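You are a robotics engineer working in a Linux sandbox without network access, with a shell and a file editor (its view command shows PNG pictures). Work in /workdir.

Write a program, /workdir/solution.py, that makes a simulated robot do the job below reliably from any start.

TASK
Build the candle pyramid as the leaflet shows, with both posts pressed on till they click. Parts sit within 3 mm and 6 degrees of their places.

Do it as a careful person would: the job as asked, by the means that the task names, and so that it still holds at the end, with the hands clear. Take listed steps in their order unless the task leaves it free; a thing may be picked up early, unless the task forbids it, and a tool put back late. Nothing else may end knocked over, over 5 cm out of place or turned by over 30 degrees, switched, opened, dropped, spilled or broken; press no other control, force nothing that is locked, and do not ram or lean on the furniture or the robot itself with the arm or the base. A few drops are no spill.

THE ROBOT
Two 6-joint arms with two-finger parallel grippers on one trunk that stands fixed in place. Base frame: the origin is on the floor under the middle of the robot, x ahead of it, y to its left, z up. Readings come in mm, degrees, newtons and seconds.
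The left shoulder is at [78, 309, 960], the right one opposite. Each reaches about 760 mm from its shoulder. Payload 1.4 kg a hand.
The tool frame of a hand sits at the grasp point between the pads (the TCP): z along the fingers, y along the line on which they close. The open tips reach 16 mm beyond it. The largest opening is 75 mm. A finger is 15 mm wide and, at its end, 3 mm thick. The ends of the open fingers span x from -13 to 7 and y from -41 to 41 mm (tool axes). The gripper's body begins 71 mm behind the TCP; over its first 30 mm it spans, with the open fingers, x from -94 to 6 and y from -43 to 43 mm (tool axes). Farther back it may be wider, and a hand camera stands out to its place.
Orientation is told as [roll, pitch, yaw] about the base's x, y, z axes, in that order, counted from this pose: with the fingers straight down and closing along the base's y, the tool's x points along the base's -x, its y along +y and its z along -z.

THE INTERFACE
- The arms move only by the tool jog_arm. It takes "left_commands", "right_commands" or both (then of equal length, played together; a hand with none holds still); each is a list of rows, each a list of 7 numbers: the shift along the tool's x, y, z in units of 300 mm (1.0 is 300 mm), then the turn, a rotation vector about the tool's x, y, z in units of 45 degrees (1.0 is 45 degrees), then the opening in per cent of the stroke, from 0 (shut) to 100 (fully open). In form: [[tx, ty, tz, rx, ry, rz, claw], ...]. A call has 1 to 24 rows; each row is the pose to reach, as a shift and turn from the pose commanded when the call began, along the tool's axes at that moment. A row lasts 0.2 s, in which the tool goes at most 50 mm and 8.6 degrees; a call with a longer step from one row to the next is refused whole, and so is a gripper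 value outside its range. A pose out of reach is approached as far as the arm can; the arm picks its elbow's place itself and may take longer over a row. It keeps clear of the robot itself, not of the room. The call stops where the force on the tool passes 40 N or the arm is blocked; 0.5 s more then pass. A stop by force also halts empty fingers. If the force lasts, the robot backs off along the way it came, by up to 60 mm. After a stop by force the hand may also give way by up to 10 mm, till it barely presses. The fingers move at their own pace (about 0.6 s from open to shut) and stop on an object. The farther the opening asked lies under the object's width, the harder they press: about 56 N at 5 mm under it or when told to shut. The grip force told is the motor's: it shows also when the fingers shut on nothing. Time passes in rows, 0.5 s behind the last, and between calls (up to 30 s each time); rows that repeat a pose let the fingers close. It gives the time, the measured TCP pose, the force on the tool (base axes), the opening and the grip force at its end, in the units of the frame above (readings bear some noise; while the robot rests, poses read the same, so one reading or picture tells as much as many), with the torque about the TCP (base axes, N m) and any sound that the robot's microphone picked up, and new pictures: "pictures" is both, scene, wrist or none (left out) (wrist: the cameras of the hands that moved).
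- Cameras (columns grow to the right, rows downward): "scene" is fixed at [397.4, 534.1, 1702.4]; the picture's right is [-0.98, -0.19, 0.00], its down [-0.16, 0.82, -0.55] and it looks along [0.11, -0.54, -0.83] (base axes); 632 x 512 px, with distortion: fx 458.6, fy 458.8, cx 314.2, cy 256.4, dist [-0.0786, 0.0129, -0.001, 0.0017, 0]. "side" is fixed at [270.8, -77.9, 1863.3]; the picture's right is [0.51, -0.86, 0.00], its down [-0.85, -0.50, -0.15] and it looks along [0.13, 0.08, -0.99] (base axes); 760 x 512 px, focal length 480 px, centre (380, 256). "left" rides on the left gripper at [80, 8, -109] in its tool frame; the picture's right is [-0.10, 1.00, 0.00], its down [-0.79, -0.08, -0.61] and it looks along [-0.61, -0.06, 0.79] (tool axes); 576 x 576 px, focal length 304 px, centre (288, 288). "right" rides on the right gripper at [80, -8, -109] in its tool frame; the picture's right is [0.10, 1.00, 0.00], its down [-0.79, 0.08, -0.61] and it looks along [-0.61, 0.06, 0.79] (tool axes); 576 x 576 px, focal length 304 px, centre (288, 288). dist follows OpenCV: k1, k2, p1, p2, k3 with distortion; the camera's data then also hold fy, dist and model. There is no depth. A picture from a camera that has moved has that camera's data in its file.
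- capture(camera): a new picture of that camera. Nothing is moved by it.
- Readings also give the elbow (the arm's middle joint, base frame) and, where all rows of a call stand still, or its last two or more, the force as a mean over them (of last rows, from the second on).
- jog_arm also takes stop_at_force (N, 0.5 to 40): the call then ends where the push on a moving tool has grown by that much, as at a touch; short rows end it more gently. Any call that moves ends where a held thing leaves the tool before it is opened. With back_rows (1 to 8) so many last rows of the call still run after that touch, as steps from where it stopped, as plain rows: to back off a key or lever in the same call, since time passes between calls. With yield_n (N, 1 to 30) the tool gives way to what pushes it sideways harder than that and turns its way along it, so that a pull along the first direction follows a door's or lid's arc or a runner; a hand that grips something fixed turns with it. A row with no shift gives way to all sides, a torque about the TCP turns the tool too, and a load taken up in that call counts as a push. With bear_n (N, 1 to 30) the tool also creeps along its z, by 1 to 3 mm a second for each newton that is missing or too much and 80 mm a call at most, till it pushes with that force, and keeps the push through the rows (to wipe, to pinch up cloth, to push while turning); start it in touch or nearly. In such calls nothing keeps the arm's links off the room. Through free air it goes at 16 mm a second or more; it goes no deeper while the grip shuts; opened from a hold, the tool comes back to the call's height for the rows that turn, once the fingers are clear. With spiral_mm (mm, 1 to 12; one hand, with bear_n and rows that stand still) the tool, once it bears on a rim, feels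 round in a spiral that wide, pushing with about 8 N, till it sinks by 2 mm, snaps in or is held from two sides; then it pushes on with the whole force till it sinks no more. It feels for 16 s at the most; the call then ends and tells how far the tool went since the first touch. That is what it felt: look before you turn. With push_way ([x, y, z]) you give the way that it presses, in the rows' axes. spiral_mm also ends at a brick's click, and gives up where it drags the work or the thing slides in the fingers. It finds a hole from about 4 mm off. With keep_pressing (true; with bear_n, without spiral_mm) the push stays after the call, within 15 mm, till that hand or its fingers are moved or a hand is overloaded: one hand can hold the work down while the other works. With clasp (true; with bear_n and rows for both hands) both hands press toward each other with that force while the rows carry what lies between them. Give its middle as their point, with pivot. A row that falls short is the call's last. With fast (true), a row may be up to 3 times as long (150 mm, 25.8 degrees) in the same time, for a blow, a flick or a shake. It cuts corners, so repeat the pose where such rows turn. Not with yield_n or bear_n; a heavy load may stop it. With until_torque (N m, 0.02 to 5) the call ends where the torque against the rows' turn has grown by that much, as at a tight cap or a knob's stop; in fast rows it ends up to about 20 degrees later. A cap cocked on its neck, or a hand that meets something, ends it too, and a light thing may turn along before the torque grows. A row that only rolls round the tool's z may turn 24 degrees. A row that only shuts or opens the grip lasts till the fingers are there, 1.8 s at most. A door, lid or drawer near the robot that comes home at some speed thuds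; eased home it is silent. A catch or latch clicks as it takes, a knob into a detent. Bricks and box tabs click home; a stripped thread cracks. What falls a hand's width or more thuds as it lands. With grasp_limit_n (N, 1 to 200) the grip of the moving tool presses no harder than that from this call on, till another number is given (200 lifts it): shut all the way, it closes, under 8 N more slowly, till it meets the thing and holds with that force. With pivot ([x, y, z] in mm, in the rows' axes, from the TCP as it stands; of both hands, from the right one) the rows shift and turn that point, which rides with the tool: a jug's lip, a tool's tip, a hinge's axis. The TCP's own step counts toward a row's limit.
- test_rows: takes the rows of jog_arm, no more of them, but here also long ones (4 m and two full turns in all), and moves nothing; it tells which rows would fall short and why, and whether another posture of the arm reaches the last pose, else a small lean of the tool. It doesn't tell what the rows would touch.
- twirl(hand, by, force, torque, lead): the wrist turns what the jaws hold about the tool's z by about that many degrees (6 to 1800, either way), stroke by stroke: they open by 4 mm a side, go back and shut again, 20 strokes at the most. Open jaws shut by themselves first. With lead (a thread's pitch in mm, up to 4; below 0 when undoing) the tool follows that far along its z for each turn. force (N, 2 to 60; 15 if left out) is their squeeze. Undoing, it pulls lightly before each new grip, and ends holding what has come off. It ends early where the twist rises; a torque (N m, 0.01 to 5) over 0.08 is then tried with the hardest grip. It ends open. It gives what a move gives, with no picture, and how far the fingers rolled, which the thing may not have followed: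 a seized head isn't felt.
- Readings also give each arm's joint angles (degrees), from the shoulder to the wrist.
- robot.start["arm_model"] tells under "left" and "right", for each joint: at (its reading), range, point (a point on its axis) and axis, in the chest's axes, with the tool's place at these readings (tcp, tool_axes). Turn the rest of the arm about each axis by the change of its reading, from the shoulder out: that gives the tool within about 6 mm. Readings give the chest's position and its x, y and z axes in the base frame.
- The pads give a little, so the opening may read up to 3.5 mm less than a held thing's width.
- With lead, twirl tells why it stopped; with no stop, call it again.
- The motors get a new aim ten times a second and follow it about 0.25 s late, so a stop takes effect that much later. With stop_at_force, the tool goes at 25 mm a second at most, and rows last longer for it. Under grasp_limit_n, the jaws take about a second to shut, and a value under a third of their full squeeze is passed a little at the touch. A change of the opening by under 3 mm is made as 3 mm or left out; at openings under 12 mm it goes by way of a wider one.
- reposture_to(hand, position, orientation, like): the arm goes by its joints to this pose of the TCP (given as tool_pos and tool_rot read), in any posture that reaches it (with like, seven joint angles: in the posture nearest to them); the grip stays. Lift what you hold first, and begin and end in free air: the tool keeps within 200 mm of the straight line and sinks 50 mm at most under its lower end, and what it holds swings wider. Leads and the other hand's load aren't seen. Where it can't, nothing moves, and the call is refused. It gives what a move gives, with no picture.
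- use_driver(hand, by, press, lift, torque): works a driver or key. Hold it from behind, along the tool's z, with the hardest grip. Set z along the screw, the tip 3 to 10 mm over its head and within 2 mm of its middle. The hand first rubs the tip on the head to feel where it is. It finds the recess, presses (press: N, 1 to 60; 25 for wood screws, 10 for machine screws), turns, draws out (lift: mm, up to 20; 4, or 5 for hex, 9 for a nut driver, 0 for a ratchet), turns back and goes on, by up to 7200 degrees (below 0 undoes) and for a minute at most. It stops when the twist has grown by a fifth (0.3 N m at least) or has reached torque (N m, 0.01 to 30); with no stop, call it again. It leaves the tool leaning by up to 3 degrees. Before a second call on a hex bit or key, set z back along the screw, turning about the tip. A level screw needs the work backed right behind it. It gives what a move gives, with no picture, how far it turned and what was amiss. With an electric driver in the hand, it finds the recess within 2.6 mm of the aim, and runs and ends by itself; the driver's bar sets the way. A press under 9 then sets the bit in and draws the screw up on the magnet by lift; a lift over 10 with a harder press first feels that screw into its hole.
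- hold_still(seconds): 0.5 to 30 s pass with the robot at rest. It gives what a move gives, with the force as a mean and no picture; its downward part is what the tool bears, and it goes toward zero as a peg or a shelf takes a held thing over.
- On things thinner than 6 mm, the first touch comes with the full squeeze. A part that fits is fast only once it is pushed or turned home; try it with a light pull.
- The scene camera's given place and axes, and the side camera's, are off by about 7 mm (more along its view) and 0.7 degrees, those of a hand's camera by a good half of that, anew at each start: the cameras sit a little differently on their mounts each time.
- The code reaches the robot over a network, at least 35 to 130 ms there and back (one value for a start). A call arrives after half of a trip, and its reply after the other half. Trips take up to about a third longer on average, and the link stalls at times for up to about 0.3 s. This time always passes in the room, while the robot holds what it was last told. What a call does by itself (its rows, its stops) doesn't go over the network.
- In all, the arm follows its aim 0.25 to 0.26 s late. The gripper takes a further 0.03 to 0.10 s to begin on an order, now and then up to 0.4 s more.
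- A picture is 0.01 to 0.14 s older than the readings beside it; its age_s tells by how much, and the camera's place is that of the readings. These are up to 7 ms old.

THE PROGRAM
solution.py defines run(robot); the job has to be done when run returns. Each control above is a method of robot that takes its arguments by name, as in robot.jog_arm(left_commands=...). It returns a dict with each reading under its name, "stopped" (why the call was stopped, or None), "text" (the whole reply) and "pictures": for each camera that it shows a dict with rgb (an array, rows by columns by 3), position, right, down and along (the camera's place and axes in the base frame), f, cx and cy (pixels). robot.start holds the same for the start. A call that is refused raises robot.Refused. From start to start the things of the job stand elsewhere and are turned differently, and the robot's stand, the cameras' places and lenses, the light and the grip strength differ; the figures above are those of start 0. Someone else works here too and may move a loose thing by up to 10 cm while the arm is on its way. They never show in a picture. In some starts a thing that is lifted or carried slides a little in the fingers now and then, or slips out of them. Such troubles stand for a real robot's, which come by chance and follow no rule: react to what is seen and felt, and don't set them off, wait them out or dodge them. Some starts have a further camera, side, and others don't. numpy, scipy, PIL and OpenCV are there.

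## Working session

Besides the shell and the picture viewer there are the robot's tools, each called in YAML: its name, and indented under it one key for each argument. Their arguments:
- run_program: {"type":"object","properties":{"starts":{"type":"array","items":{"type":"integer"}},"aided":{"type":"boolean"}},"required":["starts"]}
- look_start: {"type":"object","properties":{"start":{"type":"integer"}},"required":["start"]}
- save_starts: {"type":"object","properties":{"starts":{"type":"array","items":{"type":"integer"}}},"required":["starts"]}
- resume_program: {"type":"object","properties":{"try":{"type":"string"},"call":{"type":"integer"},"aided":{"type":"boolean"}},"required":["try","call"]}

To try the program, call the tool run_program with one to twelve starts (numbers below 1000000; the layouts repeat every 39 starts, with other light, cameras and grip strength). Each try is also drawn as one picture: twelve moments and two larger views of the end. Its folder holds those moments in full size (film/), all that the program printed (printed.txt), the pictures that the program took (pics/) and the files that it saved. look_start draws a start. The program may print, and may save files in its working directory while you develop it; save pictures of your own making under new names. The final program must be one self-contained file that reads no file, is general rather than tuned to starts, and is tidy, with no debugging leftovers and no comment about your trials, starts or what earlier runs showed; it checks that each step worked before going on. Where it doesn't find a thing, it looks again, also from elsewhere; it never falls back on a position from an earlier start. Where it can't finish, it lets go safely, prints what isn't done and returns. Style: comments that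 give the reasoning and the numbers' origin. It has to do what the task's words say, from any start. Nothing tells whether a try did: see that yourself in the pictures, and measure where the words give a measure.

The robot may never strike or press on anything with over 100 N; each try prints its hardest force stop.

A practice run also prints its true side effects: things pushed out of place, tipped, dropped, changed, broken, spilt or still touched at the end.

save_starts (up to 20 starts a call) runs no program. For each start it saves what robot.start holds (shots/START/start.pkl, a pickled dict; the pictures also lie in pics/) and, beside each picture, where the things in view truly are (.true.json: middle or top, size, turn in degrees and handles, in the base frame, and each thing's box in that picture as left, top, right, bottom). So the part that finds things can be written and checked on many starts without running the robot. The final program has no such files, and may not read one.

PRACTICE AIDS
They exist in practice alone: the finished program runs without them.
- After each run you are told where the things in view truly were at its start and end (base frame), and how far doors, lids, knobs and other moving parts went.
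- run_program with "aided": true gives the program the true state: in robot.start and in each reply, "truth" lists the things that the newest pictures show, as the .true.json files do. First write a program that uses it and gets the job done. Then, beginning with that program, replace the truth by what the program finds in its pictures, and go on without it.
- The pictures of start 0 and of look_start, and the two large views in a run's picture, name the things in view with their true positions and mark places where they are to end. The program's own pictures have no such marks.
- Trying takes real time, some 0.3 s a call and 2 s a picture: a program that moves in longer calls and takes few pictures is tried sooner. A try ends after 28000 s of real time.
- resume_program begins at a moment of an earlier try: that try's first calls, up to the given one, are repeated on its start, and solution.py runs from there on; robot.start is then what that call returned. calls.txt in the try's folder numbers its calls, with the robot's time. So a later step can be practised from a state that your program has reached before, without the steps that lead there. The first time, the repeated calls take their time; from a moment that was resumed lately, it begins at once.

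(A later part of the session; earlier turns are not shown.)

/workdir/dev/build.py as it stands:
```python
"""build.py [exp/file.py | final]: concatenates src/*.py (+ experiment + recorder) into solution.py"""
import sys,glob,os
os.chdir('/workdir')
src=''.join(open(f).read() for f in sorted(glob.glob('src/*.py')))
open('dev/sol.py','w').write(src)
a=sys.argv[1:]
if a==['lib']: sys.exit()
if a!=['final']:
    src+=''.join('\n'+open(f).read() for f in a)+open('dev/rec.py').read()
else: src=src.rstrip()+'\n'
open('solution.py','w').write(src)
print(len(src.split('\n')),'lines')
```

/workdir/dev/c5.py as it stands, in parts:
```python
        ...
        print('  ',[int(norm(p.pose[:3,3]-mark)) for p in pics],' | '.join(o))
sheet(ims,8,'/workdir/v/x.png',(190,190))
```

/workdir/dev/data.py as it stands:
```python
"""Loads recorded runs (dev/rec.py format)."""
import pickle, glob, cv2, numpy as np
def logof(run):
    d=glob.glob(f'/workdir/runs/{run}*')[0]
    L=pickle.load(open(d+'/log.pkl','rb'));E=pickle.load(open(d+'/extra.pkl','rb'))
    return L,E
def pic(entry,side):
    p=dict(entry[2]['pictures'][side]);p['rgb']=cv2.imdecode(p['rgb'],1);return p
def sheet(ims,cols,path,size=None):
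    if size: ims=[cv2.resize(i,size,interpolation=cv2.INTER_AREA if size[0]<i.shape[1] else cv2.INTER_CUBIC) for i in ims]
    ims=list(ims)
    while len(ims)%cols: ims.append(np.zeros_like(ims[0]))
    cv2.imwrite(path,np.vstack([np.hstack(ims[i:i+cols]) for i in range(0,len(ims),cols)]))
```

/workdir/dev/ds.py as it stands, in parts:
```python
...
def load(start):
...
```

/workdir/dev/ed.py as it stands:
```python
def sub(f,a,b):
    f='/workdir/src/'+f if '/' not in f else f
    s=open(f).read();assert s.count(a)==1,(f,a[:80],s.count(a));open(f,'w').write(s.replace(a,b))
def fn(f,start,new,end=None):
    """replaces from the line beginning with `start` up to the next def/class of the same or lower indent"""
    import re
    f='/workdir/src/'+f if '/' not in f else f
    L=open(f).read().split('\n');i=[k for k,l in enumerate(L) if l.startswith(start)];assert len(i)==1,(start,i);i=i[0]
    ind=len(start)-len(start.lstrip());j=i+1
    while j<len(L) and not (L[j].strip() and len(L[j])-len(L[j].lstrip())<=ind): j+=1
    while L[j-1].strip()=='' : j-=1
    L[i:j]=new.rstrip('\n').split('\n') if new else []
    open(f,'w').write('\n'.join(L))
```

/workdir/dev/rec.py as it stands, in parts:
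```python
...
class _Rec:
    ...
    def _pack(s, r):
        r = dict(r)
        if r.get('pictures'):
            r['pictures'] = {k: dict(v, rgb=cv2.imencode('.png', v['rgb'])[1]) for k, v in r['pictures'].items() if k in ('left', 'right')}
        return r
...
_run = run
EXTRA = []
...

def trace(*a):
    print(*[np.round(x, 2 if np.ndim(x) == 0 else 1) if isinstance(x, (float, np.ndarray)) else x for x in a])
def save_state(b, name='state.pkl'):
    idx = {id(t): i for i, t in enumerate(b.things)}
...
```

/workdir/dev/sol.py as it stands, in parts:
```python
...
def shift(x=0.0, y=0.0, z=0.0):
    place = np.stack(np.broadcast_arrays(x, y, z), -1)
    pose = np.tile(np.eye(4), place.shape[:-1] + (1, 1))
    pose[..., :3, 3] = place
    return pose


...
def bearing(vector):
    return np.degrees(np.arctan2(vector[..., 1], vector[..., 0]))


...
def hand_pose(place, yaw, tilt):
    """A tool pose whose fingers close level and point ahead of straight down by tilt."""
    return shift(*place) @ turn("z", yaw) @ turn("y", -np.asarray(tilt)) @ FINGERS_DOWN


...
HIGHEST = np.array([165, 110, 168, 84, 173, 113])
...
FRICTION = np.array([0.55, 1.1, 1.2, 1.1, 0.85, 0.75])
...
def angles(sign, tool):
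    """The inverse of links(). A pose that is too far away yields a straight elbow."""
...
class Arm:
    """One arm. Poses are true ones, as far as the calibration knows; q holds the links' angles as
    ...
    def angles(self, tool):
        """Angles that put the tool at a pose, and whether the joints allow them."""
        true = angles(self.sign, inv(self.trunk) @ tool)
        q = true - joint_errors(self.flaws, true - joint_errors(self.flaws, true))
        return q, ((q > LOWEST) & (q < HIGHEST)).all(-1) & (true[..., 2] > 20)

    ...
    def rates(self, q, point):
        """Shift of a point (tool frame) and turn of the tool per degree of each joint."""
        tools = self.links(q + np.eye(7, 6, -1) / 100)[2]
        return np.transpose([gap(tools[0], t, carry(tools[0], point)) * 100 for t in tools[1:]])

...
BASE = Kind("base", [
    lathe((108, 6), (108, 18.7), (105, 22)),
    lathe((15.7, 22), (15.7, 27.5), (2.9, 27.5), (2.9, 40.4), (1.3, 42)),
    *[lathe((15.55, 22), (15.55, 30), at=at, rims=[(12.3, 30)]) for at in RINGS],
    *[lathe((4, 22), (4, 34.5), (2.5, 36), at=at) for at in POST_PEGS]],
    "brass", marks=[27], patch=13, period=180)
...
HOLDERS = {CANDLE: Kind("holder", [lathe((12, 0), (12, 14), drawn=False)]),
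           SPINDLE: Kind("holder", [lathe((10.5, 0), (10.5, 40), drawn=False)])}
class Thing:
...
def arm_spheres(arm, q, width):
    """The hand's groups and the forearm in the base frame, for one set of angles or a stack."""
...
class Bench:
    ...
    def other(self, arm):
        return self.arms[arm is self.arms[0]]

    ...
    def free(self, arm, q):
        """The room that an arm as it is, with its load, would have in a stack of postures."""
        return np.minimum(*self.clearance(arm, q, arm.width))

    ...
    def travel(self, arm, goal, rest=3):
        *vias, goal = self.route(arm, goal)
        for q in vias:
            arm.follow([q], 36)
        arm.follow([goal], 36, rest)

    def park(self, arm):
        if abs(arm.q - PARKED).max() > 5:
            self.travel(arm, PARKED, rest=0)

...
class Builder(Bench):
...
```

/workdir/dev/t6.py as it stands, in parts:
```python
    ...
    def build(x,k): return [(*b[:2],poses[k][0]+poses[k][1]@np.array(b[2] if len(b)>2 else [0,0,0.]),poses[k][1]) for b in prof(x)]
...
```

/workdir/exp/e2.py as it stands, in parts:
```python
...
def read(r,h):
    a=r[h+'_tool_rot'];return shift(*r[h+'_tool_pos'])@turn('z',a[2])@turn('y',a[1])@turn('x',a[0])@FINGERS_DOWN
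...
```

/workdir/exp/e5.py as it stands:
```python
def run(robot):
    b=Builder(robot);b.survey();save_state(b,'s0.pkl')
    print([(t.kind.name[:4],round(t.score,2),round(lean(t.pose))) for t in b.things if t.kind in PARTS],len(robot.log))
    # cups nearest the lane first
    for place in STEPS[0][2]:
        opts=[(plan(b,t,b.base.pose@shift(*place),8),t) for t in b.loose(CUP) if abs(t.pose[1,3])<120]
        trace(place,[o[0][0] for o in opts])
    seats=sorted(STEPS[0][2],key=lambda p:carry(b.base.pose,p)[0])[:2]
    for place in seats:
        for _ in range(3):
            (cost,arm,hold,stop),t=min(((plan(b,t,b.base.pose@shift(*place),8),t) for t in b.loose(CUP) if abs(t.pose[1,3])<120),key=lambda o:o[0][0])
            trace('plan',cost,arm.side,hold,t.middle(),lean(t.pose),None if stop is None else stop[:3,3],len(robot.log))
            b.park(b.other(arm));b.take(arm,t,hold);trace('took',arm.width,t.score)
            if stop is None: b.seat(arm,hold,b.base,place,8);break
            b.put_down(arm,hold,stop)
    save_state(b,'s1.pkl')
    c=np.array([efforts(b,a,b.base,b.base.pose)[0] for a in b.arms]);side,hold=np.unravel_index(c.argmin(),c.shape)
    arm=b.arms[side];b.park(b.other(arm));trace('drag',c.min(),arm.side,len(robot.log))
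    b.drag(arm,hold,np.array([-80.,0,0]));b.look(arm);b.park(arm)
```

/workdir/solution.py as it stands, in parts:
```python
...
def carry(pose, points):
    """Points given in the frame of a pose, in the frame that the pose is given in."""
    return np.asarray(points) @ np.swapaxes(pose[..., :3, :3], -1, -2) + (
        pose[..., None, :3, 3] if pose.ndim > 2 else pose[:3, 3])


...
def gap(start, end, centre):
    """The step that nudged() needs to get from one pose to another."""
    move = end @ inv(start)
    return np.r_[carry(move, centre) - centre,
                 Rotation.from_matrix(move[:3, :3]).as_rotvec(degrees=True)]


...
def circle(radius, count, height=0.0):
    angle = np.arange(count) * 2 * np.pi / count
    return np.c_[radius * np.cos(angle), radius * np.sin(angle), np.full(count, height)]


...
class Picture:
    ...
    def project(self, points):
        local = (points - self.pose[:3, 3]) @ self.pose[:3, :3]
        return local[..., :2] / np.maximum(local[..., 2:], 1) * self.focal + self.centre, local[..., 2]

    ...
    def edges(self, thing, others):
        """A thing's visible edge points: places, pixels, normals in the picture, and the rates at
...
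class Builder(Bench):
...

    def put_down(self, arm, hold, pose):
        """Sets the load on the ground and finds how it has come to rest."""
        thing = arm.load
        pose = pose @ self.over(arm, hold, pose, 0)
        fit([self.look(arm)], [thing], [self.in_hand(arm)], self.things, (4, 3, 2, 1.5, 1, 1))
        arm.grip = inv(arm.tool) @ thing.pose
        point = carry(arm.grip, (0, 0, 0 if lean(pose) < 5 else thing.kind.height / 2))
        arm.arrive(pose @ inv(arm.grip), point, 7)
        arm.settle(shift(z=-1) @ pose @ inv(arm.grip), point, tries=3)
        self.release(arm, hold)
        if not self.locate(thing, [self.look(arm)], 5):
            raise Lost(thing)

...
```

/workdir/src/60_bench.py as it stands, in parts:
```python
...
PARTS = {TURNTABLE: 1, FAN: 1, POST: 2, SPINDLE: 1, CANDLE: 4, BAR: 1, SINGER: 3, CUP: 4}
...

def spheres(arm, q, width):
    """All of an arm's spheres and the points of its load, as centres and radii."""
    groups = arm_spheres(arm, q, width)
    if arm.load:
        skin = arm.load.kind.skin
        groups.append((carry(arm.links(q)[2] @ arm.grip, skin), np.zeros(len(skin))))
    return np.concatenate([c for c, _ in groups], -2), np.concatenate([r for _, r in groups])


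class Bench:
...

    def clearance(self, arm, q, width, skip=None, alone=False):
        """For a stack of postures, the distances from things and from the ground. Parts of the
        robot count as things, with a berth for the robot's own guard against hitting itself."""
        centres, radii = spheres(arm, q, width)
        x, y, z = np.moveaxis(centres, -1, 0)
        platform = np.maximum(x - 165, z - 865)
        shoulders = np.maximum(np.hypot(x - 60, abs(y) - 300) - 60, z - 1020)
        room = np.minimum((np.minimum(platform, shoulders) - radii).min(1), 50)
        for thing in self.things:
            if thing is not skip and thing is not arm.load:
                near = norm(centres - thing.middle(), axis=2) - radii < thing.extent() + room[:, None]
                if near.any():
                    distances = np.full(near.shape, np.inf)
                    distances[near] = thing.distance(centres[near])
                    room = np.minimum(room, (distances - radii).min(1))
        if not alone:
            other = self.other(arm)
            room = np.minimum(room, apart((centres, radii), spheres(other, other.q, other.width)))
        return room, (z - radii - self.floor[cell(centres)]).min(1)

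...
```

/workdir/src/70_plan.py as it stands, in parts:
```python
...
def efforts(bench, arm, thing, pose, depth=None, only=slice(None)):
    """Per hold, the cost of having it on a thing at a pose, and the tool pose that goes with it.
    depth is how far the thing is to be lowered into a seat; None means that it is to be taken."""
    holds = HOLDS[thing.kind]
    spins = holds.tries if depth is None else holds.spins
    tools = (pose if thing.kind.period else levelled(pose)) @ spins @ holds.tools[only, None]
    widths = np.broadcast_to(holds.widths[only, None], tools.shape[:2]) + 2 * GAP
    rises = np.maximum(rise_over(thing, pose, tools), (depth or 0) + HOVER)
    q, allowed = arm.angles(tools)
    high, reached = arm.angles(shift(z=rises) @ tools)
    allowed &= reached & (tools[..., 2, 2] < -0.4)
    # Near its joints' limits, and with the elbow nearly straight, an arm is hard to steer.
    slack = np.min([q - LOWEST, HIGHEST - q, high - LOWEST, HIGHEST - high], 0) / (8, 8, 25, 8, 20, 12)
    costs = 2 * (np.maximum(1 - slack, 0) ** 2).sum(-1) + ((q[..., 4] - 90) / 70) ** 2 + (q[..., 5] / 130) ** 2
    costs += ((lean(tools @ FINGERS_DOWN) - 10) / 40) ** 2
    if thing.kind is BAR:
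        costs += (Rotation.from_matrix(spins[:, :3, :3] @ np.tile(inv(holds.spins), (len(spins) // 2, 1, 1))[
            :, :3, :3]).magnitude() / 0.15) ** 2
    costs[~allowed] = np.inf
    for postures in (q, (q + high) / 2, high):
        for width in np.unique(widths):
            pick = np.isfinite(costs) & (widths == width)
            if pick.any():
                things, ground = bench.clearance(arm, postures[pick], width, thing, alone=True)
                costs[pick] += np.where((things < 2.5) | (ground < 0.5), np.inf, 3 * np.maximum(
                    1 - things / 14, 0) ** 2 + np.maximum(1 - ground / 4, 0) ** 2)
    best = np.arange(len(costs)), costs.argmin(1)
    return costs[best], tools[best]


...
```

```bash
cd /workdir/dev; python - <<'E'
from ed import *
sub('60_bench.py','''def spheres(arm, q, width):
    """All of an arm's spheres and the points of its load, as centres and radii."""
    groups = arm_spheres(arm, q, width)
    if arm.load:''','''def spheres(arm, q, width, loaded=True):
    """All of an arm's spheres and the points of its load, as centres and radii."""
    groups = arm_spheres(arm, q, width)
    if arm.load and loaded:''')
sub('60_bench.py','''    def clearance(self, arm, q, width, skip=None, alone=False):
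        """For a stack of postures, the distances from things and from the ground. Parts of the
        robot count as things, with a berth for the robot's own guard against hitting itself."""
        centres, radii = spheres(arm, q, width)
''','''    def clearance(self, arm, q, width, handled=None):
        """For a stack of postures, the distances from things and from the ground; the robot's own
        parts count as things. In planning for a thing to be handled, that thing, any load and the
        other arm, which can make way, are left out."""
        centres, radii = spheres(arm, q, width, not handled)
''')
sub('60_bench.py','if thing is not skip and thing','if thing is not handled and thing')
sub('60_bench.py','        if not alone:\n','        if not handled:\n')
sub('70_plan.py','width, thing, alone=True)','width, thing)')
sub('/workdir/dev/rec.py','''def trace(*a):
    print(*[np.round(x, 2 if np.ndim(x) == 0 else 1) if isinstance(x, (float, np.ndarray)) else x for x in a])
''','''def _fmt(x):
    if isinstance(x, (float, np.floating)): return '%.2f' % x
    if isinstance(x, np.ndarray) and x.dtype.kind == 'f': return '[' + ' '.join('%.1f' % v for v in x.ravel()) + ']'
    if isinstance(x, (list, tuple)): return '(' + ' '.join(map(_fmt, x)) + ')'
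    return str(x)
def trace(*a):
    print(*map(_fmt, a))
def load_state(robot, blob):
    import zlib, base64
    S = _pickle.loads(zlib.decompress(base64.b85decode(blob)))
    b = Builder.__new__(Builder); b.robot = robot; b.floor, b.room = S['floor'].astype(float), S['room'].astype(float)
    kinds = {(k.name, k.height): k for k in [BASE, *PARTS, *HOLDERS.values()]}
    b.things = [Thing(kinds[t[:2]], t[2]) for t in S['things']]; b.base = b.things[0]
    for t, r in zip(b.things, S['things']): t.score, t.host, t.seat = r[3], None if r[4] is None else b.things[r[4]], r[5]
    b.arms = []
    for d, l in zip(S['arms'], S['loads']):
        a = Arm.__new__(Arm); vars(a).update(d); a.robot = robot; a.load = None if l is None else b.things[l]; b.arms.append(a)
    for k, v in S.get('more', {}).items(): setattr(b, k, v)
    return b
''')
sub('/workdir/dev/build.py',"if a!=['final']:\n","""if a!=['final']:
    for f in [f for f in a if f.endswith('.pkl')]:
        import pickle,zlib,base64,numpy as np
        S=pickle.load(open(f,'rb'));S['floor']=S['floor'].astype(np.int16);S['room']=np.minimum(S['room'],250).astype(np.uint8);a.remove(f)
        src+='\\nSTATE = '+repr(base64.b85encode(zlib.compress(pickle.dumps(S))))+'\\n';print('resume at call',S['call'])
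""")
E
cd ..; sed -i "s/    b=Builder(robot);b.survey();save_state(b,'s0.pkl')/    b=load_state(robot,STATE)/; /print(\[(t.kind.name/d" exp/e5.py; python - <<'E'
s=open('/workdir/exp/e5.py').read()
i=s.index("    # cups nearest");j=s.index("    seats=")
open('/workdir/exp/e5.py','w').write(s[:i]+s[j:])
E
python dev/build.py exp/e5.py runs/017_start0/s0.pkl; sed -n '1,3p;60,67p' runs/017_start0/calls.txt | cut -c1-150
```

```text
resume at call 63
1463 lines
1 3.0 s jog_arm
2 4.7 s jog_arm
3 4.8 s capture
60 109.4 s capture
61 114.8 s jog_arm
62 115.8 s jog_arm
63 115.8 s capture
64 151.2 s jog_arm
65 152.9 s jog_arm
66 153.8 s jog_arm
67 159.2 s jog_arm
```

resume_program:
  try: "017_start0"
  call: 63
  aided: true

```text
start 0: the program ran to its end; ended at 279 s after 117 calls; force stops 0; side effects: none; picture: runs/018_start0/film.png
truly, at the start (base frame, mm): pyramid base middle [576.0, -29.0, 761.0], turned -90.0 degrees; brass candle cup middle [415.0, 330.0, 762.0], turned 87.0 degrees; pyramid candle middle [495.0, 315.0, 786.0], turned -90.0 degrees; brass candle cup middle [425.0, 255.0, 762.0], turned -90.0 degrees; pyramid candle middle [495.0, 255.0, 786.0], turned -90.0 degrees; brass candle cup middle [411.0, 6.0, 753.0], turned 128.0 degrees; pyramid candle middle [495.0, 195.0, 786.0], turned -90.0 degrees; brass candle cup middle [433.0, 91.0, 756.0], turned 3.0 degrees; pyramid candle middle [495.0, 135.0, 786.0], turned -90.0 degrees; turntable middle [452.0, -247.0, 769.0], turned -90.0 degrees; carol singer middle [558.0, -393.0, 775.0], turned 170.0 degrees; carol singer middle [392.0, -391.0, 775.0], turned -7.0 degrees; carol singer middle [448.0, -474.0, 749.0], turned 0.0 degrees; cross bar middle [565.0, -249.0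, 758.0], turned -98.0 degrees; spindle middle [650.0, -386.0, 839.0], turned -90.0 degrees; fan wheel middle [620.0, 225.0, 768.0], turned -90.0 degrees
truly, at the end (base frame, mm): pyramid base middle [501.0, -30.0, 761.0], turned -110.0 degrees; brass candle cup middle [415.0, 330.0, 762.0], turned 87.0 degrees; pyramid candle middle [495.0, 315.0, 786.0], turned -90.0 degrees; brass candle cup middle [425.0, 255.0, 762.0], turned -90.0 degrees; pyramid candle middle [495.0, 255.0, 786.0], turned -90.0 degrees; brass candle cup middle [416.0, -58.0, 775.0], turned 83.0 degrees; pyramid candle middle [495.0, 195.0, 786.0], turned -90.0 degrees; brass candle cup middle [454.0, 45.0, 775.0], turned 44.0 degrees; pyramid candle middle [495.0, 135.0, 786.0], turned -90.0 degrees; turntable middle [452.0, -247.0, 769.0], turned -90.0 degrees; carol singer middle [558.0, -393.0, 775.0], turned 170.0 degrees; carol singer middle [392.0, -391.0, 775.0], turned -7.0 degrees; carol singer middle [448.0, -474.0, 749.0], turned 0.0 degrees; cross bar middle [565.0, -249.0, 758.0], turned -98.0 degrees; spindle middle [650.0, -386.0, 839.0], turned -90.0 degrees; fan wheel middle [620.0, 225.0, 768.0], turned -90.0 degrees
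plan 0.61 right 24 [403.6 4.7 753.1] 0.73 None 1
took 18.60 0.46
error [-0.8 0.3 -0.3 -0.4 1.2 -0.1] 0.67 0.39
mouth [4.1 0.9 0.1 0.4 -0.4 0.1]
seat [0.2 0.7 0.1 0.9 -0.4 0.3] 
result [-0.1 -0.8 0.0] 2.25 0.49
plan 1.32 left 28 [426.5 88.9 756.2] 54.35 None 40
took 18.60 0.56
error [-2.5 2.6 -5.7 0.9 1.6 0.2] 0.67 0.54
error [0.9 0.5 -0.1 -1.0 0.1 0.8] 0.64 0.51
mouth [-0.6 -0.0 -1.0 -1.7 -0.4 0.5]
seat [0.5 -1.2 0.6 -2.7 -1.5 0.6] 
result [0.6 0.5 -0.4] 1.73 0.55
drag 0.22 right 92
drag [-80.0 0.0 0.0] [-8.2 -5.3 0.9]
drag [-72.3 1.7 -0.2] [11.9 5.0 -1.5]
drag [-55.4 1.7 -0.6] [12.3 3.4 -2.8]
drag [-39.4 -1.4 -1.0] [11.0 1.8 -2.7]
drag [-18.0 -3.7 -1.3] [10.6 3.7 -3.1]
drag [-8.8 -1.1 -1.8] [10.7 2.9 -2.8]
drag [-3.9 0.3 -1.6] [7.3 2.0 -3.3]
calls 118 pics 21 real 214 cpu 6
```

```bash
cd /workdir; ls runs/018_start0
cat > dev/replay.py <<'E'
"""replay(run, path=None): runs a solution offline on a recorded log. Returns module namespace; FITS holds (call, caller, pictures, things, others)."""
import pickle,glob,cv2,numpy as np,sys,copy,traceback,types,os
from data import sheet
class End(BaseException): pass
class Fake:
    class Refused(Exception): pass
    def __init__(s,L,upto):
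        s.L=L;s.i=0;s.upto=upto;s.start=s.un(L[0][2]);s.log=[0];s.hook=None
    def un(s,r):
        r=dict(r)
        if r.get('pictures'): r['pictures']={k:dict(v,rgb=cv2.imdecode(v['rgb'],1)) for k,v in r['pictures'].items()}
        return r
    def __getattr__(s,n):
        def f(**kw):
            s.i+=1;s.log.append(0)
            if s.i>=len(s.L) or s.i>s.upto: raise End('end of log')
            if s.L[s.i][0]!=n: raise End(f'diverged at {s.i}: {n} vs {s.L[s.i][0]}')
            if 'refused' in s.L[s.i][2]: raise s.Refused(s.L[s.i][2]['refused'])
            return s.un(s.L[s.i][2])
        return f
def folder(run): return glob.glob(f'/workdir/runs/{run}*')[0]
def replay(run,path=None,upto=1e9,prep=None,callers=('track','locate','seat','put_down')):
    d=folder(run);L=pickle.load(open(d+'/log.pkl','rb'));M=types.ModuleType('m')
    path=path or (d+'/solution.py' if os.path.exists(d+'/solution.py') else '/workdir/solution.py')
    exec(compile(open(path).read(),path,'exec'),M.__dict__);M.L=L;M.R=R=Fake(L,upto);M.FITS=[];f0=M.fit
    M.save_state=lambda *a,**k:None
    def fit(pictures,things,movers,others,*a,**k):
        r=f0(pictures,things,movers,others,*a,**k);c=sys._getframe(1).f_code.co_name
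        if callers is None or c in callers: M.FITS.append((R.i,c,[copy.copy(p) for p in pictures],[copy.copy(t) for t in things],[copy.copy(t) for t in others if t not in things]))
        return r
    M.fit=fit
    if prep: prep(M)
    try: M._run(R)
    except End as e: print(e)
    except Exception: print(traceback.format_exc()[-700:])
    return M
def draw(M,p,things,others,around=None,size=300,pad=25):
    im=np.ascontiguousarray(p.rgb[...,::-1]);uv=[p.edges(t,things+others)[1] for t in things]
    if around is None: lo,w=np.zeros(2),576
    else:
        u=p.project(M.carry(around.pose,around.kind.skin) if hasattr(around,'kind') else around)[0]
        lo,hi=u.min(0)-pad,u.max(0)+pad;w=(hi-lo).max();lo=(lo+hi)/2-w/2
    k=size/w;im=cv2.warpAffine(im,np.array([[k,0,-k*lo[0]],[0,k,-k*lo[1]]]),(size,size),flags=cv2.INTER_CUBIC)
    for n,u in enumerate(uv):
        for x in np.clip((u-lo)*k,-99,3000): cv2.circle(im,(int(x[0]*8),int(x[1]*8)),7,(255,255,0) if n==len(uv)-1 else (0,255,0),-1,cv2.LINE_AA,3)
    return np.ascontiguousarray(im[::-1,::-1])
def show(M,fits,path='/workdir/v/x.png',cols=6,size=260,pad=25,whole=False,around=None):
    ims=[]
    for i,c,P,T,O in fits:
        for p in P:
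            im=draw(M,p,T,O,None if whole else around(T) if around else T[-1],size,pad);cv2.putText(im,f'{i} {c[:4]} {T[-1].score:.2f}',(3,14),0,.45,(255,255,255),1,cv2.LINE_AA);ims.append(im)
    sheet(ims,cols,path)
E
cd dev; cat > r1.py <<'E'
from replay import *
def prep(M):
    s0=M.Arm.settle
    def settle(a,goal,point,*x,**k):
        send=a.send
        def s(aims,**o):
            q0,a0=a.q,a.aim;send(aims,**o);M.trace('     ',M.R.i,'cmd',a.aim-a0,'did',a.q-q0,'lead',(a.aim-a.q)*a.way,'err',M.gap(a.tool,goal,M.carry(a.tool,point)))
        a.send=s;M.trace('   settle',M.gap(a.tool,goal,M.carry(a.tool,point)),'lead',(a.aim-a.q)*a.way,a.way);r=s0(a,goal,point,*x,**k);del a.send;return r
    M.Arm.settle=settle
M=replay('018',prep=prep,upto=85)
show(M,[f for f in M.FITS if f[3][-1].kind is M.CUP])
E
python r1.py
```

```text
calls.txt
extra.pkl
film
film.png
log.pkl
pics
printed.txt
s1.pkl
solution.py
plan 0.61 right 24 [403.6 4.7 753.1] 0.73 None 1
   settle [-1.2 -0.8 -4.6 0.2 1.4 -0.6] lead [0.5 1.5 1.0 0.8 1.0 0.6] [-1.0 1.0 -1.0 1.0 -1.0 1.0]
      9 cmd [-0.2 0.7 -0.1 0.0 -0.6 0.5] did [-0.4 0.7 0.1 -0.0 -0.9 0.2] lead [0.4 1.5 1.2 0.8 0.7 0.9] err [0.3 1.3 0.7 -0.0 0.3 -0.2]
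   settle [0.2 -0.3 -5.1 -0.2 0.6 0.8] lead [0.3 1.3 1.0 0.8 0.7 0.9] [-1.0 1.0 -1.0 1.0 -1.0 1.0]
      11 cmd [-0.0 0.9 -0.5 0.0 0.0 0.0] did [0.1 0.7 -0.1 -0.1 -0.1 0.5] lead [0.4 1.5 1.4 0.9 0.6 0.4] err [2.0 -0.6 -0.4 -0.1 0.1 1.1]
      12 cmd [-0.2 0.2 -0.3 0.0 0.0 0.0] did [-0.0 0.1 -0.3 0.0 -0.0 -0.1] lead [0.6 1.6 1.4 0.8 0.6 0.5] err [1.1 -1.2 -0.4 -0.1 0.2 1.1]
      13 cmd [-0.2 0.1 -0.1 0.0 0.0 0.0] did [-0.3 0.2 -0.2 0.0 0.0 0.1] lead [0.5 1.5 1.3 0.8 0.6 0.4] err [-0.4 0.3 0.7 -0.1 0.1 1.4]
took 18.60 0.46
   settle [1.2 -2.1 -2.7 -0.8 0.4 -0.6] lead [0.1 1.6 1.7 1.3 0.6 0.6] [1.0 1.0 -1.0 1.0 1.0 1.0]
      24 cmd [0.0 0.5 -0.3 0.0 0.8 0.4] did [-0.0 0.9 -1.2 0.7 0.6 0.3] lead [0.2 1.1 0.7 0.5 0.8 0.6] err [-0.6 -0.3 -0.5 -0.1 0.3 -0.2]
error [-0.8 0.3 -0.3 -0.4 1.2 -0.1] 0.67 0.39
   settle [-0.8 0.3 -5.8 -0.4 1.2 -0.1] lead [0.2 1.0 0.6 0.3 0.7 0.6] [1.0 1.0 -1.0 1.0 1.0 1.0]
      27 cmd [0.1 0.9 -0.4 0.0 0.0 0.1] did [-0.0 0.3 0.2 0.0 0.0 0.0] lead [0.3 1.6 1.1 0.3 0.7 0.7] err [1.1 1.5 -2.3 -0.2 0.8 0.0]
      28 cmd [0.1 0.6 -0.6 0.0 0.0 0.1] did [-0.1 0.6 -0.2 0.1 -0.0 0.0] lead [0.4 1.6 1.5 0.2 0.7 0.7] err [2.2 2.4 1.5 0.0 0.3 0.1]
      29 cmd [0.1 0.1 -0.6 0.0 0.0 0.1] did [0.0 0.7 -1.5 -0.0 0.1 0.2] lead [0.5 1.1 0.6 0.2 0.6 0.6] err [-3.7 -0.6 0.6 -0.3 1.0 0.3]
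      30 cmd [0.1 0.0 -0.2 0.9 0.0 0.0] did [0.1 0.0 -0.1 0.0 -0.1 0.1] lead [0.6 1.0 0.7 1.1 0.7 0.5] err [-3.5 -1.6 0.5 -0.4 1.0 0.3]
      31 cmd [0.0 0.0 -0.2 1.0 0.0 0.0] did [0.1 -0.2 0.4 1.1 -0.0 -0.1] lead [0.5 1.2 1.3 1.0 0.7 0.5] err [3.2 0.4 0.8 0.2 -0.1 0.1]
      32 cmd [0.0 0.3 -0.7 0.0 0.3 0.0] did [0.0 0.1 -0.4 0.6 0.1 0.0] lead [0.4 1.4 1.5 0.4 0.9 0.5] err [4.1 0.9 0.1 0.4 -0.4 0.1]
mouth [4.1 0.9 0.1 0.4 -0.4 0.1]
   settle [4.1 0.9 -10.9 0.4 -0.4 0.1] lead [0.4 1.4 1.5 0.4 0.9 0.5] [1.0 1.0 -1.0 1.0 1.0 1.0]
      33 cmd [0.0 2.4 -2.0 0.0 0.3 0.0] did [0.1 1.9 -1.6 -0.1 0.5 0.2] lead [0.4 1.9 2.0 0.5 0.6 0.4] err [0.4 0.5 -2.3 0.9 -0.4 0.3]
      34 cmd [0.0 0.5 -0.4 0.0 0.0 0.0] did [-0.0 0.1 0.0 -0.1 -0.0 -0.0] lead [0.4 2.3 2.4 0.6 0.6 0.4] err [0.2 0.7 -1.4 0.9 -0.4 0.3]
seat [0.2 0.7 0.1 0.9 -0.4 0.3] 
result [-0.1 -0.8 0.0] 2.25 0.49
plan 1.32 left 28 [426.5 88.9 756.2] 54.35 None 40
   settle [-2.0 0.0 -3.0 1.5 0.1 -1.2] lead [0.8 -1.8 0.3 0.4 1.1 0.5] [1.0 1.0 -1.0 1.0 1.0 -1.0]
      48 cmd [0.5 0.6 0.0 0.2 0.7 -0.5] did [0.6 0.0 -0.1 0.6 0.7 -0.6] lead [0.7 -1.2 0.2 -0.0 1.1 0.5] err [-0.5 1.1 -5.0 0.6 -0.0 0.0]
      49 cmd [0.0 0.9 -0.3 0.0 0.2 0.0] did [-0.0 -0.1 0.1 -0.0 0.1 -0.2] lead [0.7 -0.2 0.6 -0.0 1.2 0.2] err [-0.9 0.8 -5.5 0.5 -0.0 0.2]
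   settle [-1.0 1.7 -12.4 0.9 0.3 0.2] lead [0.7 -0.4 0.3 -0.2 1.2 0.3] [1.0 1.0 -1.0 1.0 1.0 -1.0]
      51 cmd [0.0 2.2 -1.0 0.0 0.2 0.0] did [-0.0 0.1 -0.2 -0.2 0.4 -0.1] lead [0.7 1.8 1.0 -0.0 1.0 0.2] err [-3.0 2.0 -13.1 0.9 0.7 0.4]
      52 cmd [0.1 2.1 -0.6 0.0 0.0 0.0] did [0.1 2.6 -0.9 -0.1 0.1 0.0] lead [0.8 1.3 0.7 0.1 0.9 0.2] err [-0.5 -0.4 2.4 -0.2 -0.4 0.4]
      53 cmd [0.1 0.0 -0.5 0.7 0.0 0.0] did [0.1 0.0 -0.1 0.0 -0.0 0.0] lead [0.7 1.3 1.1 0.8 0.9 0.2] err [-0.3 0.6 2.1 -0.2 -0.3 0.5]
      54 cmd [0.0 0.0 -0.4 0.7 0.1 0.0] did [-0.0 -0.1 -0.1 0.4 -0.0 -0.1] lead [0.7 1.3 1.4 1.1 1.0 0.1] err [0.2 -0.2 1.0 -0.4 -0.5 0.6]
took 18.60 0.56
   settle [0.3 -1.9 0.4 0.9 -0.1 -0.5] lead [0.6 -1.5 1.4 1.1 0.6 0.6] [1.0 1.0 -1.0 1.0 1.0 -1.0]
      65 cmd [0.3 0.1 -0.3 0.1 0.3 -0.4] did [0.1 -0.0 -1.2 0.7 0.0 -0.3] lead [0.8 -1.3 0.5 0.5 0.9 0.7] err [-3.6 0.8 -5.2 1.0 0.5 -0.2]
      66 cmd [0.3 0.5 0.0 0.4 0.3 -0.1] did [0.4 -0.0 0.1 0.0 0.5 -0.2] lead [0.7 -0.8 0.6 0.9 0.7 0.6] err [-2.0 2.2 -5.0 0.5 0.7 0.1]
error [-2.5 2.6 -5.7 0.9 1.6 0.2] 0.67 0.54
   settle [-2.5 2.6 -5.7 0.0 -0.0 -0.0] lead [0.7 -0.9 0.3 0.7 0.7 0.6] [1.0 1.0 -1.0 1.0 1.0 -1.0]
      69 cmd [0.0 0.6 0.0 0.4 0.2 -0.1] did [-0.0 -0.0 0.1 0.4 0.2 -0.2] lead [0.7 -0.3 0.4 0.7 0.8 0.5] err [-0.9 0.3 -4.4 -0.5 -0.3 0.1]
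      70 cmd [0.0 0.6 -0.1 0.0 0.0 0.0] did [-0.0 -0.1 0.1 -0.2 -0.0 -0.3] lead [0.7 0.4 0.7 0.9 0.8 0.2] err [-1.4 0.2 -5.1 -0.5 -0.1 0.4]
      71 cmd [0.1 0.7 -0.1 0.0 0.0 0.0] did [-0.0 0.1 -0.1 0.2 0.0 -0.1] lead [0.8 1.0 0.7 0.7 0.8 0.1] err [-1.4 -0.1 -5.0 -0.6 -0.1 0.4]
      72 cmd [0.1 0.6 -0.1 0.0 0.0 0.0] did [0.3 0.3 0.2 -0.1 0.1 0.1] lead [0.7 1.4 1.0 0.8 0.7 0.2] err [0.8 1.0 -1.8 -0.8 -0.3 0.6]
      73 cmd [0.0 0.3 -0.2 0.0 0.3 0.0] did [0.1 0.3 -0.2 0.2 0.3 0.1] lead [0.6 1.4 1.0 0.6 0.8 0.2] err [0.8 0.4 -0.3 -1.1 -0.4 0.4]
error [0.9 0.5 -0.1 -1.0 0.1 0.8] 0.64 0.51
   settle [0.9 0.5 -5.6 -1.0 0.1 0.8] lead [0.6 1.3 0.8 0.6 0.8 0.2] [1.0 1.0 -1.0 1.0 1.0 -1.0]
      76 cmd [0.0 1.0 -0.6 0.0 0.3 0.0] did [-0.0 1.3 -0.5 0.2 0.2 0.0] lead [0.6 1.0 0.8 0.4 0.9 0.2] err [1.9 -1.0 3.2 -1.6 -0.6 0.6]
      77 cmd [0.0 0.0 -0.7 0.5 0.1 0.0] did [0.0 0.1 -1.2 0.8 0.0 -0.0] lead [0.6 0.9 0.4 0.2 0.9 0.2] err [-1.1 0.9 -1.1 -1.5 -0.3 0.6]
      78 cmd [0.0 0.1 0.0 0.2 0.0 0.0] did [-0.0 0.0 -0.1 0.1 -0.0 -0.0] lead [0.6 0.9 0.3 0.3 1.0 0.2] err [-1.5 0.9 -1.4 -1.5 -0.3 0.6]
      79 cmd [0.0 0.1 0.0 0.3 0.0 0.0] did [0.0 0.0 -0.0 0.1 0.2 0.0] lead [0.6 1.0 0.2 0.5 0.8 0.2] err [-1.3 0.3 -1.1 -1.7 -0.3 0.5]
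      80 cmd [0.0 0.1 0.0 0.2 0.0 0.0] did [0.0 -0.0 0.1 -0.1 0.0 0.0] lead [0.6 1.1 0.3 0.8 0.8 0.2] err [-1.2 0.3 -1.0 -1.7 -0.3 0.5]
      81 cmd [0.0 0.1 0.0 0.2 0.0 0.0] did [0.0 -0.1 0.1 0.1 -0.0 0.0] lead [0.7 1.3 0.4 0.9 0.8 0.2] err [-0.6 -0.0 -1.0 -1.7 -0.4 0.5]
mouth [-0.6 -0.0 -1.0 -1.7 -0.4 0.5]
   settle [-0.6 0.0 -12.0 -1.7 -0.4 0.5] lead [0.7 1.3 0.4 0.9 0.8 0.2] [1.0 1.0 -1.0 1.0 1.0 -1.0]
      82 cmd [0.0 1.9 -0.9 0.0 0.0 0.0] did [0.0 1.5 -0.3 -0.2 0.2 -0.1] lead [0.7 1.7 1.0 1.1 0.6 0.1] err [0.8 -1.7 -1.0 -2.4 -1.1 0.5]
      83 cmd [0.1 0.4 -0.4 0.0 0.0 0.0] did [0.0 0.3 -0.6 0.5 -0.1 -0.1] lead [0.8 1.8 0.8 0.6 0.7 0.1] err [0.5 -1.1 -1.0 -2.5 -1.3 0.6]
      84 cmd [0.1 0.3 -0.3 0.0 0.0 0.0] did [0.0 0.2 -0.5 0.5 0.1 0.1] lead [0.9 1.9 0.7 0.1 0.6 0.1] err [0.5 -1.2 -0.9 -2.7 -1.5 0.6]
seat [0.5 -1.2 0.6 -2.7 -1.5 0.6] 
end of log
```

```bash
cd /workdir; cat > exp/e6.py <<'E'
def run(robot):
    b=load_state(robot,STATE);rng=np.random.default_rng(1);pt=np.array([0,0,25.])
    for arm in b.arms[::-1]:
        b.park(b.other(arm));n=0
        while n<24:
            x,y,z=rng.uniform(400,580),rng.uniform(-70,20),rng.choice([825,840,900,980])
            yaw=bearing(np.array([x-60,y-300*arm.sign]))+rng.uniform(-35,35);goal=hand_pose((x,y,z),yaw,rng.uniform(0,45))
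            q,ok=arm.angles(goal);d=np.array([0,1.2,0,-.9,.7,.5]);mv=d!=0
            if not ok or q[2]<45 or b.free(arm,q[None])[0]<12 or b.free(arm,(q-5*d)[None])[0]<22 or not (q-5*d<HIGHEST).all(): continue
            rows=(1,2,4)[n%3];centre=(n//3)%2;n+=1
            b.travel(arm,q-5*d,rest=1)
            aim=np.where(mv,q-3*d+FRICTION*np.sign(d),arm.q if centre else arm.aim)
            arm.send(list(np.linspace(arm.aim,aim,4)[1:]))
            goal=shift(*rng.normal(0,1.5,2))@goal;rec=[]
            for left in (3,2,1):
                if left==2: goal=shift(*rng.normal(0,.5,2))@goal
                J=arm.rates(arm.q,pt);e=gap(arm.tool,goal,carry(arm.tool,pt));W=np.array([1,1,1,0,0,1.])
                step=np.zeros(6);step[mv]=np.linalg.lstsq(W[:,None]*J[:,mv],W*e,rcond=None)[0]/left
                q0=arm.q;arm.send(list(np.linspace(arm.aim,arm.aim+step,rows+1)[1:]))
                rec.append((step,arm.q-q0,arm.aim-arm.q,gap(arm.tool,goal,carry(arm.tool,pt)),J))
            EXTRA.append((arm.side,rows,centre,q,rec))
E
python dev/build.py exp/e6.py runs/017_start0/s0.pkl
```

```text
resume at call 63
1470 lines
```

resume_program:
  try: "017_start0"
  call: 63
  aided: true

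```text
start 0: the program ran to its end; ended at 457 s after 246 calls; force stops 0; side effects: none; picture: runs/019_start0/film.png
truly, at the start (base frame, mm): pyramid base middle [576.0, -29.0, 761.0], turned -90.0 degrees; brass candle cup middle [415.0, 330.0, 762.0], turned 87.0 degrees; pyramid candle middle [495.0, 315.0, 786.0], turned -90.0 degrees; brass candle cup middle [425.0, 255.0, 762.0], turned -90.0 degrees; pyramid candle middle [495.0, 255.0, 786.0], turned -90.0 degrees; brass candle cup middle [411.0, 6.0, 753.0], turned 128.0 degrees; pyramid candle middle [495.0, 195.0, 786.0], turned -90.0 degrees; brass candle cup middle [433.0, 91.0, 756.0], turned 3.0 degrees; pyramid candle middle [495.0, 135.0, 786.0], turned -90.0 degrees; turntable middle [452.0, -247.0, 769.0], turned -90.0 degrees; carol singer middle [558.0, -393.0, 775.0], turned 170.0 degrees; carol singer middle [392.0, -391.0, 775.0], turned -7.0 degrees; carol singer middle [448.0, -474.0, 749.0], turned 0.0 degrees; cross bar middle [565.0, -249.0, 758.0], turned -98.0 degrees; spindle middle [650.0, -386.0, 839.0], turned -90.0 degrees; fan wheel middle [620.0, 225.0, 768.0], turned -90.0 degrees
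truly, at the end (base frame, mm): pyramid base middle [576.0, -29.0, 761.0], turned -90.0 degrees; brass candle cup middle [415.0, 330.0, 762.0], turned 87.0 degrees; pyramid candle middle [495.0, 315.0, 786.0], turned -90.0 degrees; brass candle cup middle [425.0, 255.0, 762.0], turned -90.0 degrees; pyramid candle middle [495.0, 255.0, 786.0], turned -90.0 degrees; brass candle cup middle [411.0, 6.0, 753.0], turned 128.0 degrees; pyramid candle middle [495.0, 195.0, 786.0], turned -90.0 degrees; brass candle cup middle [433.0, 91.0, 756.0], turned 3.0 degrees; pyramid candle middle [495.0, 135.0, 786.0], turned -90.0 degrees; turntable middle [452.0, -247.0, 769.0], turned -90.0 degrees; carol singer middle [558.0, -393.0, 775.0], turned 170.0 degrees; carol singer middle [392.0, -391.0, 775.0], turned -7.0 degrees; carol singer middle [448.0, -474.0, 749.0], turned 0.0 degrees; cross bar middle [565.0, -249.0, 758.0], turned -98.0 degrees; spindle middle [650.0, -386.0, 839.0], turned -90.0 degrees; fan wheel middle [620.0, 225.0, 768.0], turned -90.0 degrees
calls 247 pics 0 real 258 cpu 4
```

View /workdir/v/x.png

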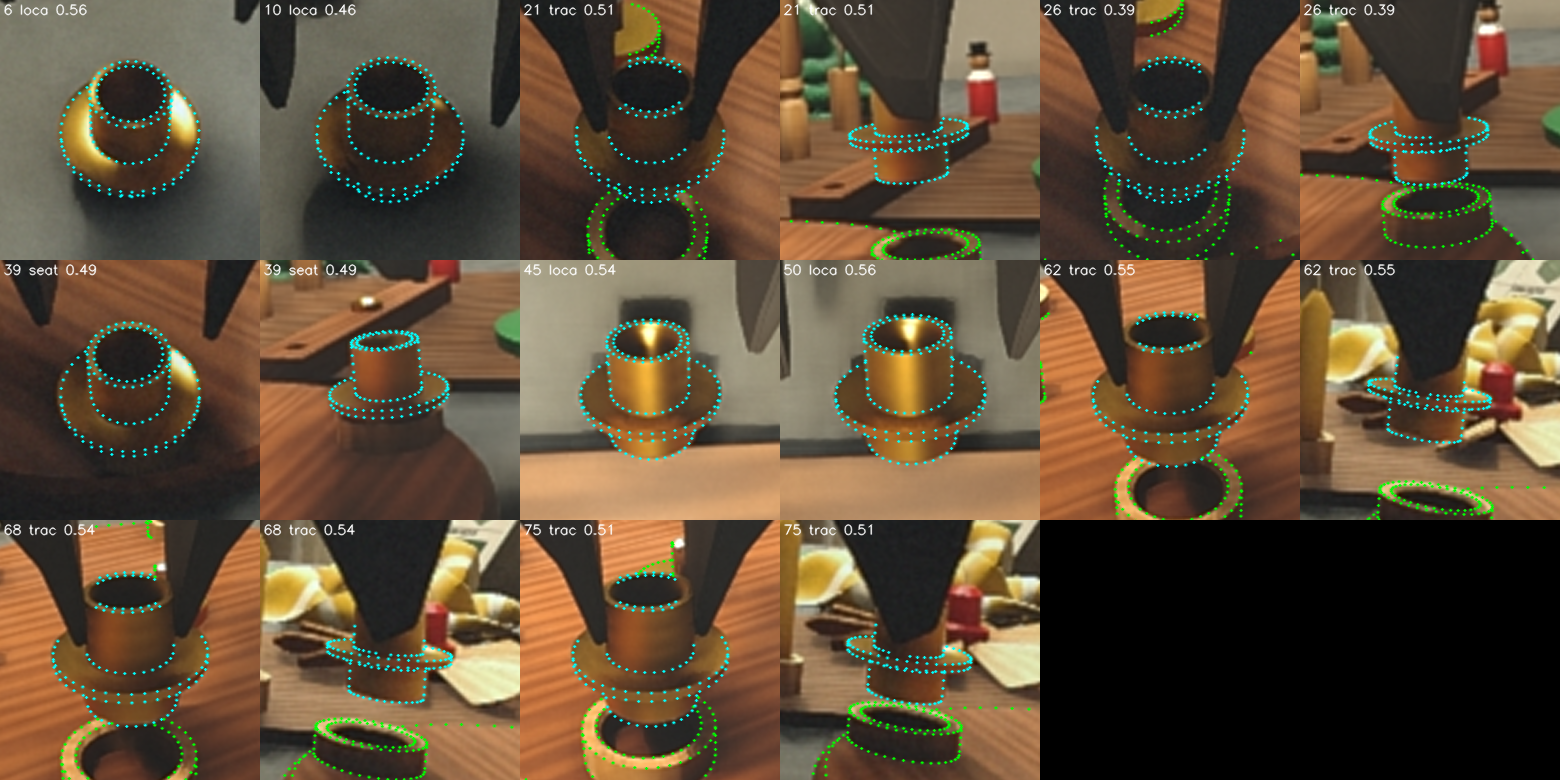

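```bash
cd /workdir/dev; cat > r2.py <<'E'
import pickle,numpy as np,sys,glob
np.set_printoptions(precision=2,suppress=True,linewidth=200)
E=sum((pickle.load(open(f,'rb')) for f in glob.glob(f'/workdir/runs/{sys.argv[1]}*/extra.pkl')),[])
rms=lambda x:np.sqrt(np.mean(np.square(x),0))
for key,name in((1,'rows'),(2,'centre'),(0,'side')):
    for v in sorted({e[key] for e in E}):
        S=[e for e in E if e[key]==v];last=np.array([e[4][-1][3] for e in S])
        print(name,v,'lateral rms %.2f max %.2f z %.2f'%(rms(np.hypot(last[:,0],last[:,1])),np.hypot(last[:,0],last[:,1]).max(),rms(last[:,2])),'rot',rms(last[:,3:]))
        for k in (0,2): print('    stage',k,'did-cmd mean',np.mean([e[4][k][1]-e[4][k][0] for e in S],0),'sd',np.std([e[4][k][1]-e[4][k][0] for e in S],0))
for e in E[:8]+E[24:30]: print(e[0][0],e[1],e[2],'lead J2',np.array([r[2][1] for r in e[4]]),'J4',np.array([r[2][3] for r in e[4]]),'J5',np.array([r[2][4] for r in e[4]]),'last step',e[4][-1][0][[1,3,4]],'err',e[4][-1][3][:3])
E
python r2.py 019
```

```text
rows 1 lateral rms 1.80 max 4.39 z 4.03 rot [0.61 0.74 0.09]
    stage 0 did-cmd mean [ 0.01 -0.01  0.06 -0.12  0.05  0.06] sd [0.07 0.37 0.29 0.41 0.15 0.13]
    stage 2 did-cmd mean [-0.02  0.18  0.09  0.05  0.01 -0.08] sd [0.09 0.39 0.29 0.24 0.16 0.1 ]
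rows 2 lateral rms 1.78 max 4.68 z 2.11 rot [0.53 0.6  0.12]
    stage 0 did-cmd mean [-0.01 -0.09 -0.01 -0.17  0.04  0.08] sd [0.11 0.3  0.14 0.28 0.14 0.13]
    stage 2 did-cmd mean [ 0.01 -0.07 -0.02  0.18 -0.01 -0.01] sd [0.08 0.2  0.17 0.23 0.16 0.11]
rows 4 lateral rms 1.16 max 1.85 z 1.57 rot [0.62 0.49 0.12]
    stage 0 did-cmd mean [-0.05 -0.09 -0.02 -0.33  0.    0.05] sd [0.1  0.25 0.12 0.33 0.17 0.16]
    stage 2 did-cmd mean [-0.01 -0.03  0.07 -0.05  0.01  0.  ] sd [0.07 0.17 0.25 0.28 0.17 0.12]
centre 0 lateral rms 1.58 max 4.68 z 2.62 rot [0.57 0.51 0.1 ]
    stage 0 did-cmd mean [-0.01 -0.12 -0.03 -0.23  0.04  0.06] sd [0.1  0.26 0.16 0.4  0.15 0.14]
    stage 2 did-cmd mean [ 0.    0.03  0.03  0.08  0.01 -0.01] sd [0.05 0.25 0.19 0.27 0.16 0.11]
centre 1 lateral rms 1.63 max 4.39 z 2.94 rot [0.6  0.72 0.13]
    stage 0 did-cmd mean [-0.02 -0.    0.05 -0.18  0.02  0.07] sd [0.1  0.35 0.23 0.3  0.16 0.15]
    stage 2 did-cmd mean [-0.02  0.02  0.07  0.04  0.   -0.04] sd [0.1  0.33 0.29 0.25 0.17 0.13]
side left lateral rms 1.46 max 3.13 z 2.61 rot [0.59 0.61 0.12]
    stage 0 did-cmd mean [-0.01 -0.01 -0.01 -0.23  0.05  0.04] sd [0.09 0.32 0.23 0.36 0.16 0.14]
    stage 2 did-cmd mean [ 0.01 -0.05  0.07  0.04  0.01 -0.03] sd [0.07 0.29 0.29 0.28 0.15 0.12]
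side right lateral rms 1.74 max 4.68 z 2.94 rot [0.59 0.63 0.1 ]
    stage 0 did-cmd mean [-0.02 -0.12  0.03 -0.18  0.01  0.09] sd [0.11 0.29 0.16 0.34 0.15 0.14]
    stage 2 did-cmd mean [-0.02  0.1   0.02  0.08  0.   -0.02] sd [0.08 0.29 0.18 0.24 0.18 0.12]
r 1 0 lead J2 [1.78 1.28 1.29] J4 [-0.83 -1.05 -0.91] J5 [0.71 0.92 0.87] last step [ 0.99 -1.12  0.96] err [-0.15  0.28  0.31]
r 2 0 lead J2 [1.65 1.7  1.37] J4 [-0.59 -0.45 -1.04] J5 [0.99 0.92 0.77] last step [ 1.23 -0.95  0.62] err [3.77 2.78 3.46]
r 4 0 lead J2 [1.53 1.54 1.67] J4 [-0.81 -0.73 -0.77] J5 [0.97 0.63 0.8 ] last step [ 1.44 -0.87  0.47] err [ 0.1  -0.23 -1.3 ]
r 1 1 lead J2 [1.34 1.91 1.44] J4 [-1.21 -0.76 -0.84] J5 [0.91 0.81 1.01] last step [ 1.48 -1.12  1.25] err [0.76 1.12 3.38]
r 2 1 lead J2 [1.57 1.27 1.59] J4 [-0.74 -0.89 -0.77] J5 [0.89 1.03 0.89] last step [ 0.9  -1.23  1.15] err [-1.26  0.05 -2.22]
r 4 1 lead J2 [1.   1.31 1.51] J4 [-1.26 -0.91 -0.63] J5 [1.   0.82 0.7 ] last step [ 1.36 -0.87  0.82] err [-1.46 -0.77 -1.88]
r 1 0 lead J2 [1.36 1.55 1.23] J4 [-0.92 -0.78 -1.12] J5 [0.97 1.19 0.93] last step [ 1.46 -0.45  0.77] err [1.11 1.39 2.7 ]
r 2 0 lead J2 [1.1  1.2  1.07] J4 [-1.62 -1.33 -1.36] J5 [0.88 0.74 1.12] last step [ 1.2  -1.2   0.72] err [ 1.09 -0.8   1.21]
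l 1 0 lead J2 [1.58 2.17 1.48] J4 [-0.78 -0.26 -0.21] J5 [0.82 0.82 0.74] last step [ 1.89 -0.2   0.64] err [ 0.79 -1.03  7.9 ]
l 2 0 lead J2 [1.17 1.15 1.11] J4 [-1.15 -0.88 -1.13] J5 [0.89 1.1  1.08] last step [ 1.24 -0.95  1.07] err [ 1.   -1.    1.16]
l 4 0 lead J2 [1.35 1.49 1.3 ] J4 [-1.02 -0.97 -0.94] J5 [0.59 0.81 0.92] last step [ 1.46 -0.48  0.72] err [0.08 0.35 0.99]
l 1 1 lead J2 [1.69 1.91 2.35] J4 [-0.71 -0.42 -0.03] J5 [1.12 0.87 1.08] last step [ 1.59 -0.76  0.42] err [ 0.49 -1.27  0.28]
l 2 1 lead J2 [1.51 1.13 1.59] J4 [-0.45 -0.78 -0.78] J5 [0.96 1.02 0.91] last step [ 0.78 -1.35  0.4 ] err [-0.79  1.73 -3.85]
l 4 1 lead J2 [1.76 1.88 2.01] J4 [-0.71 -0.32  0.23] J5 [0.84 0.84 0.68] last step [ 1.52 -0.4   0.58] err [ 1.58 -0.88  2.78]
```

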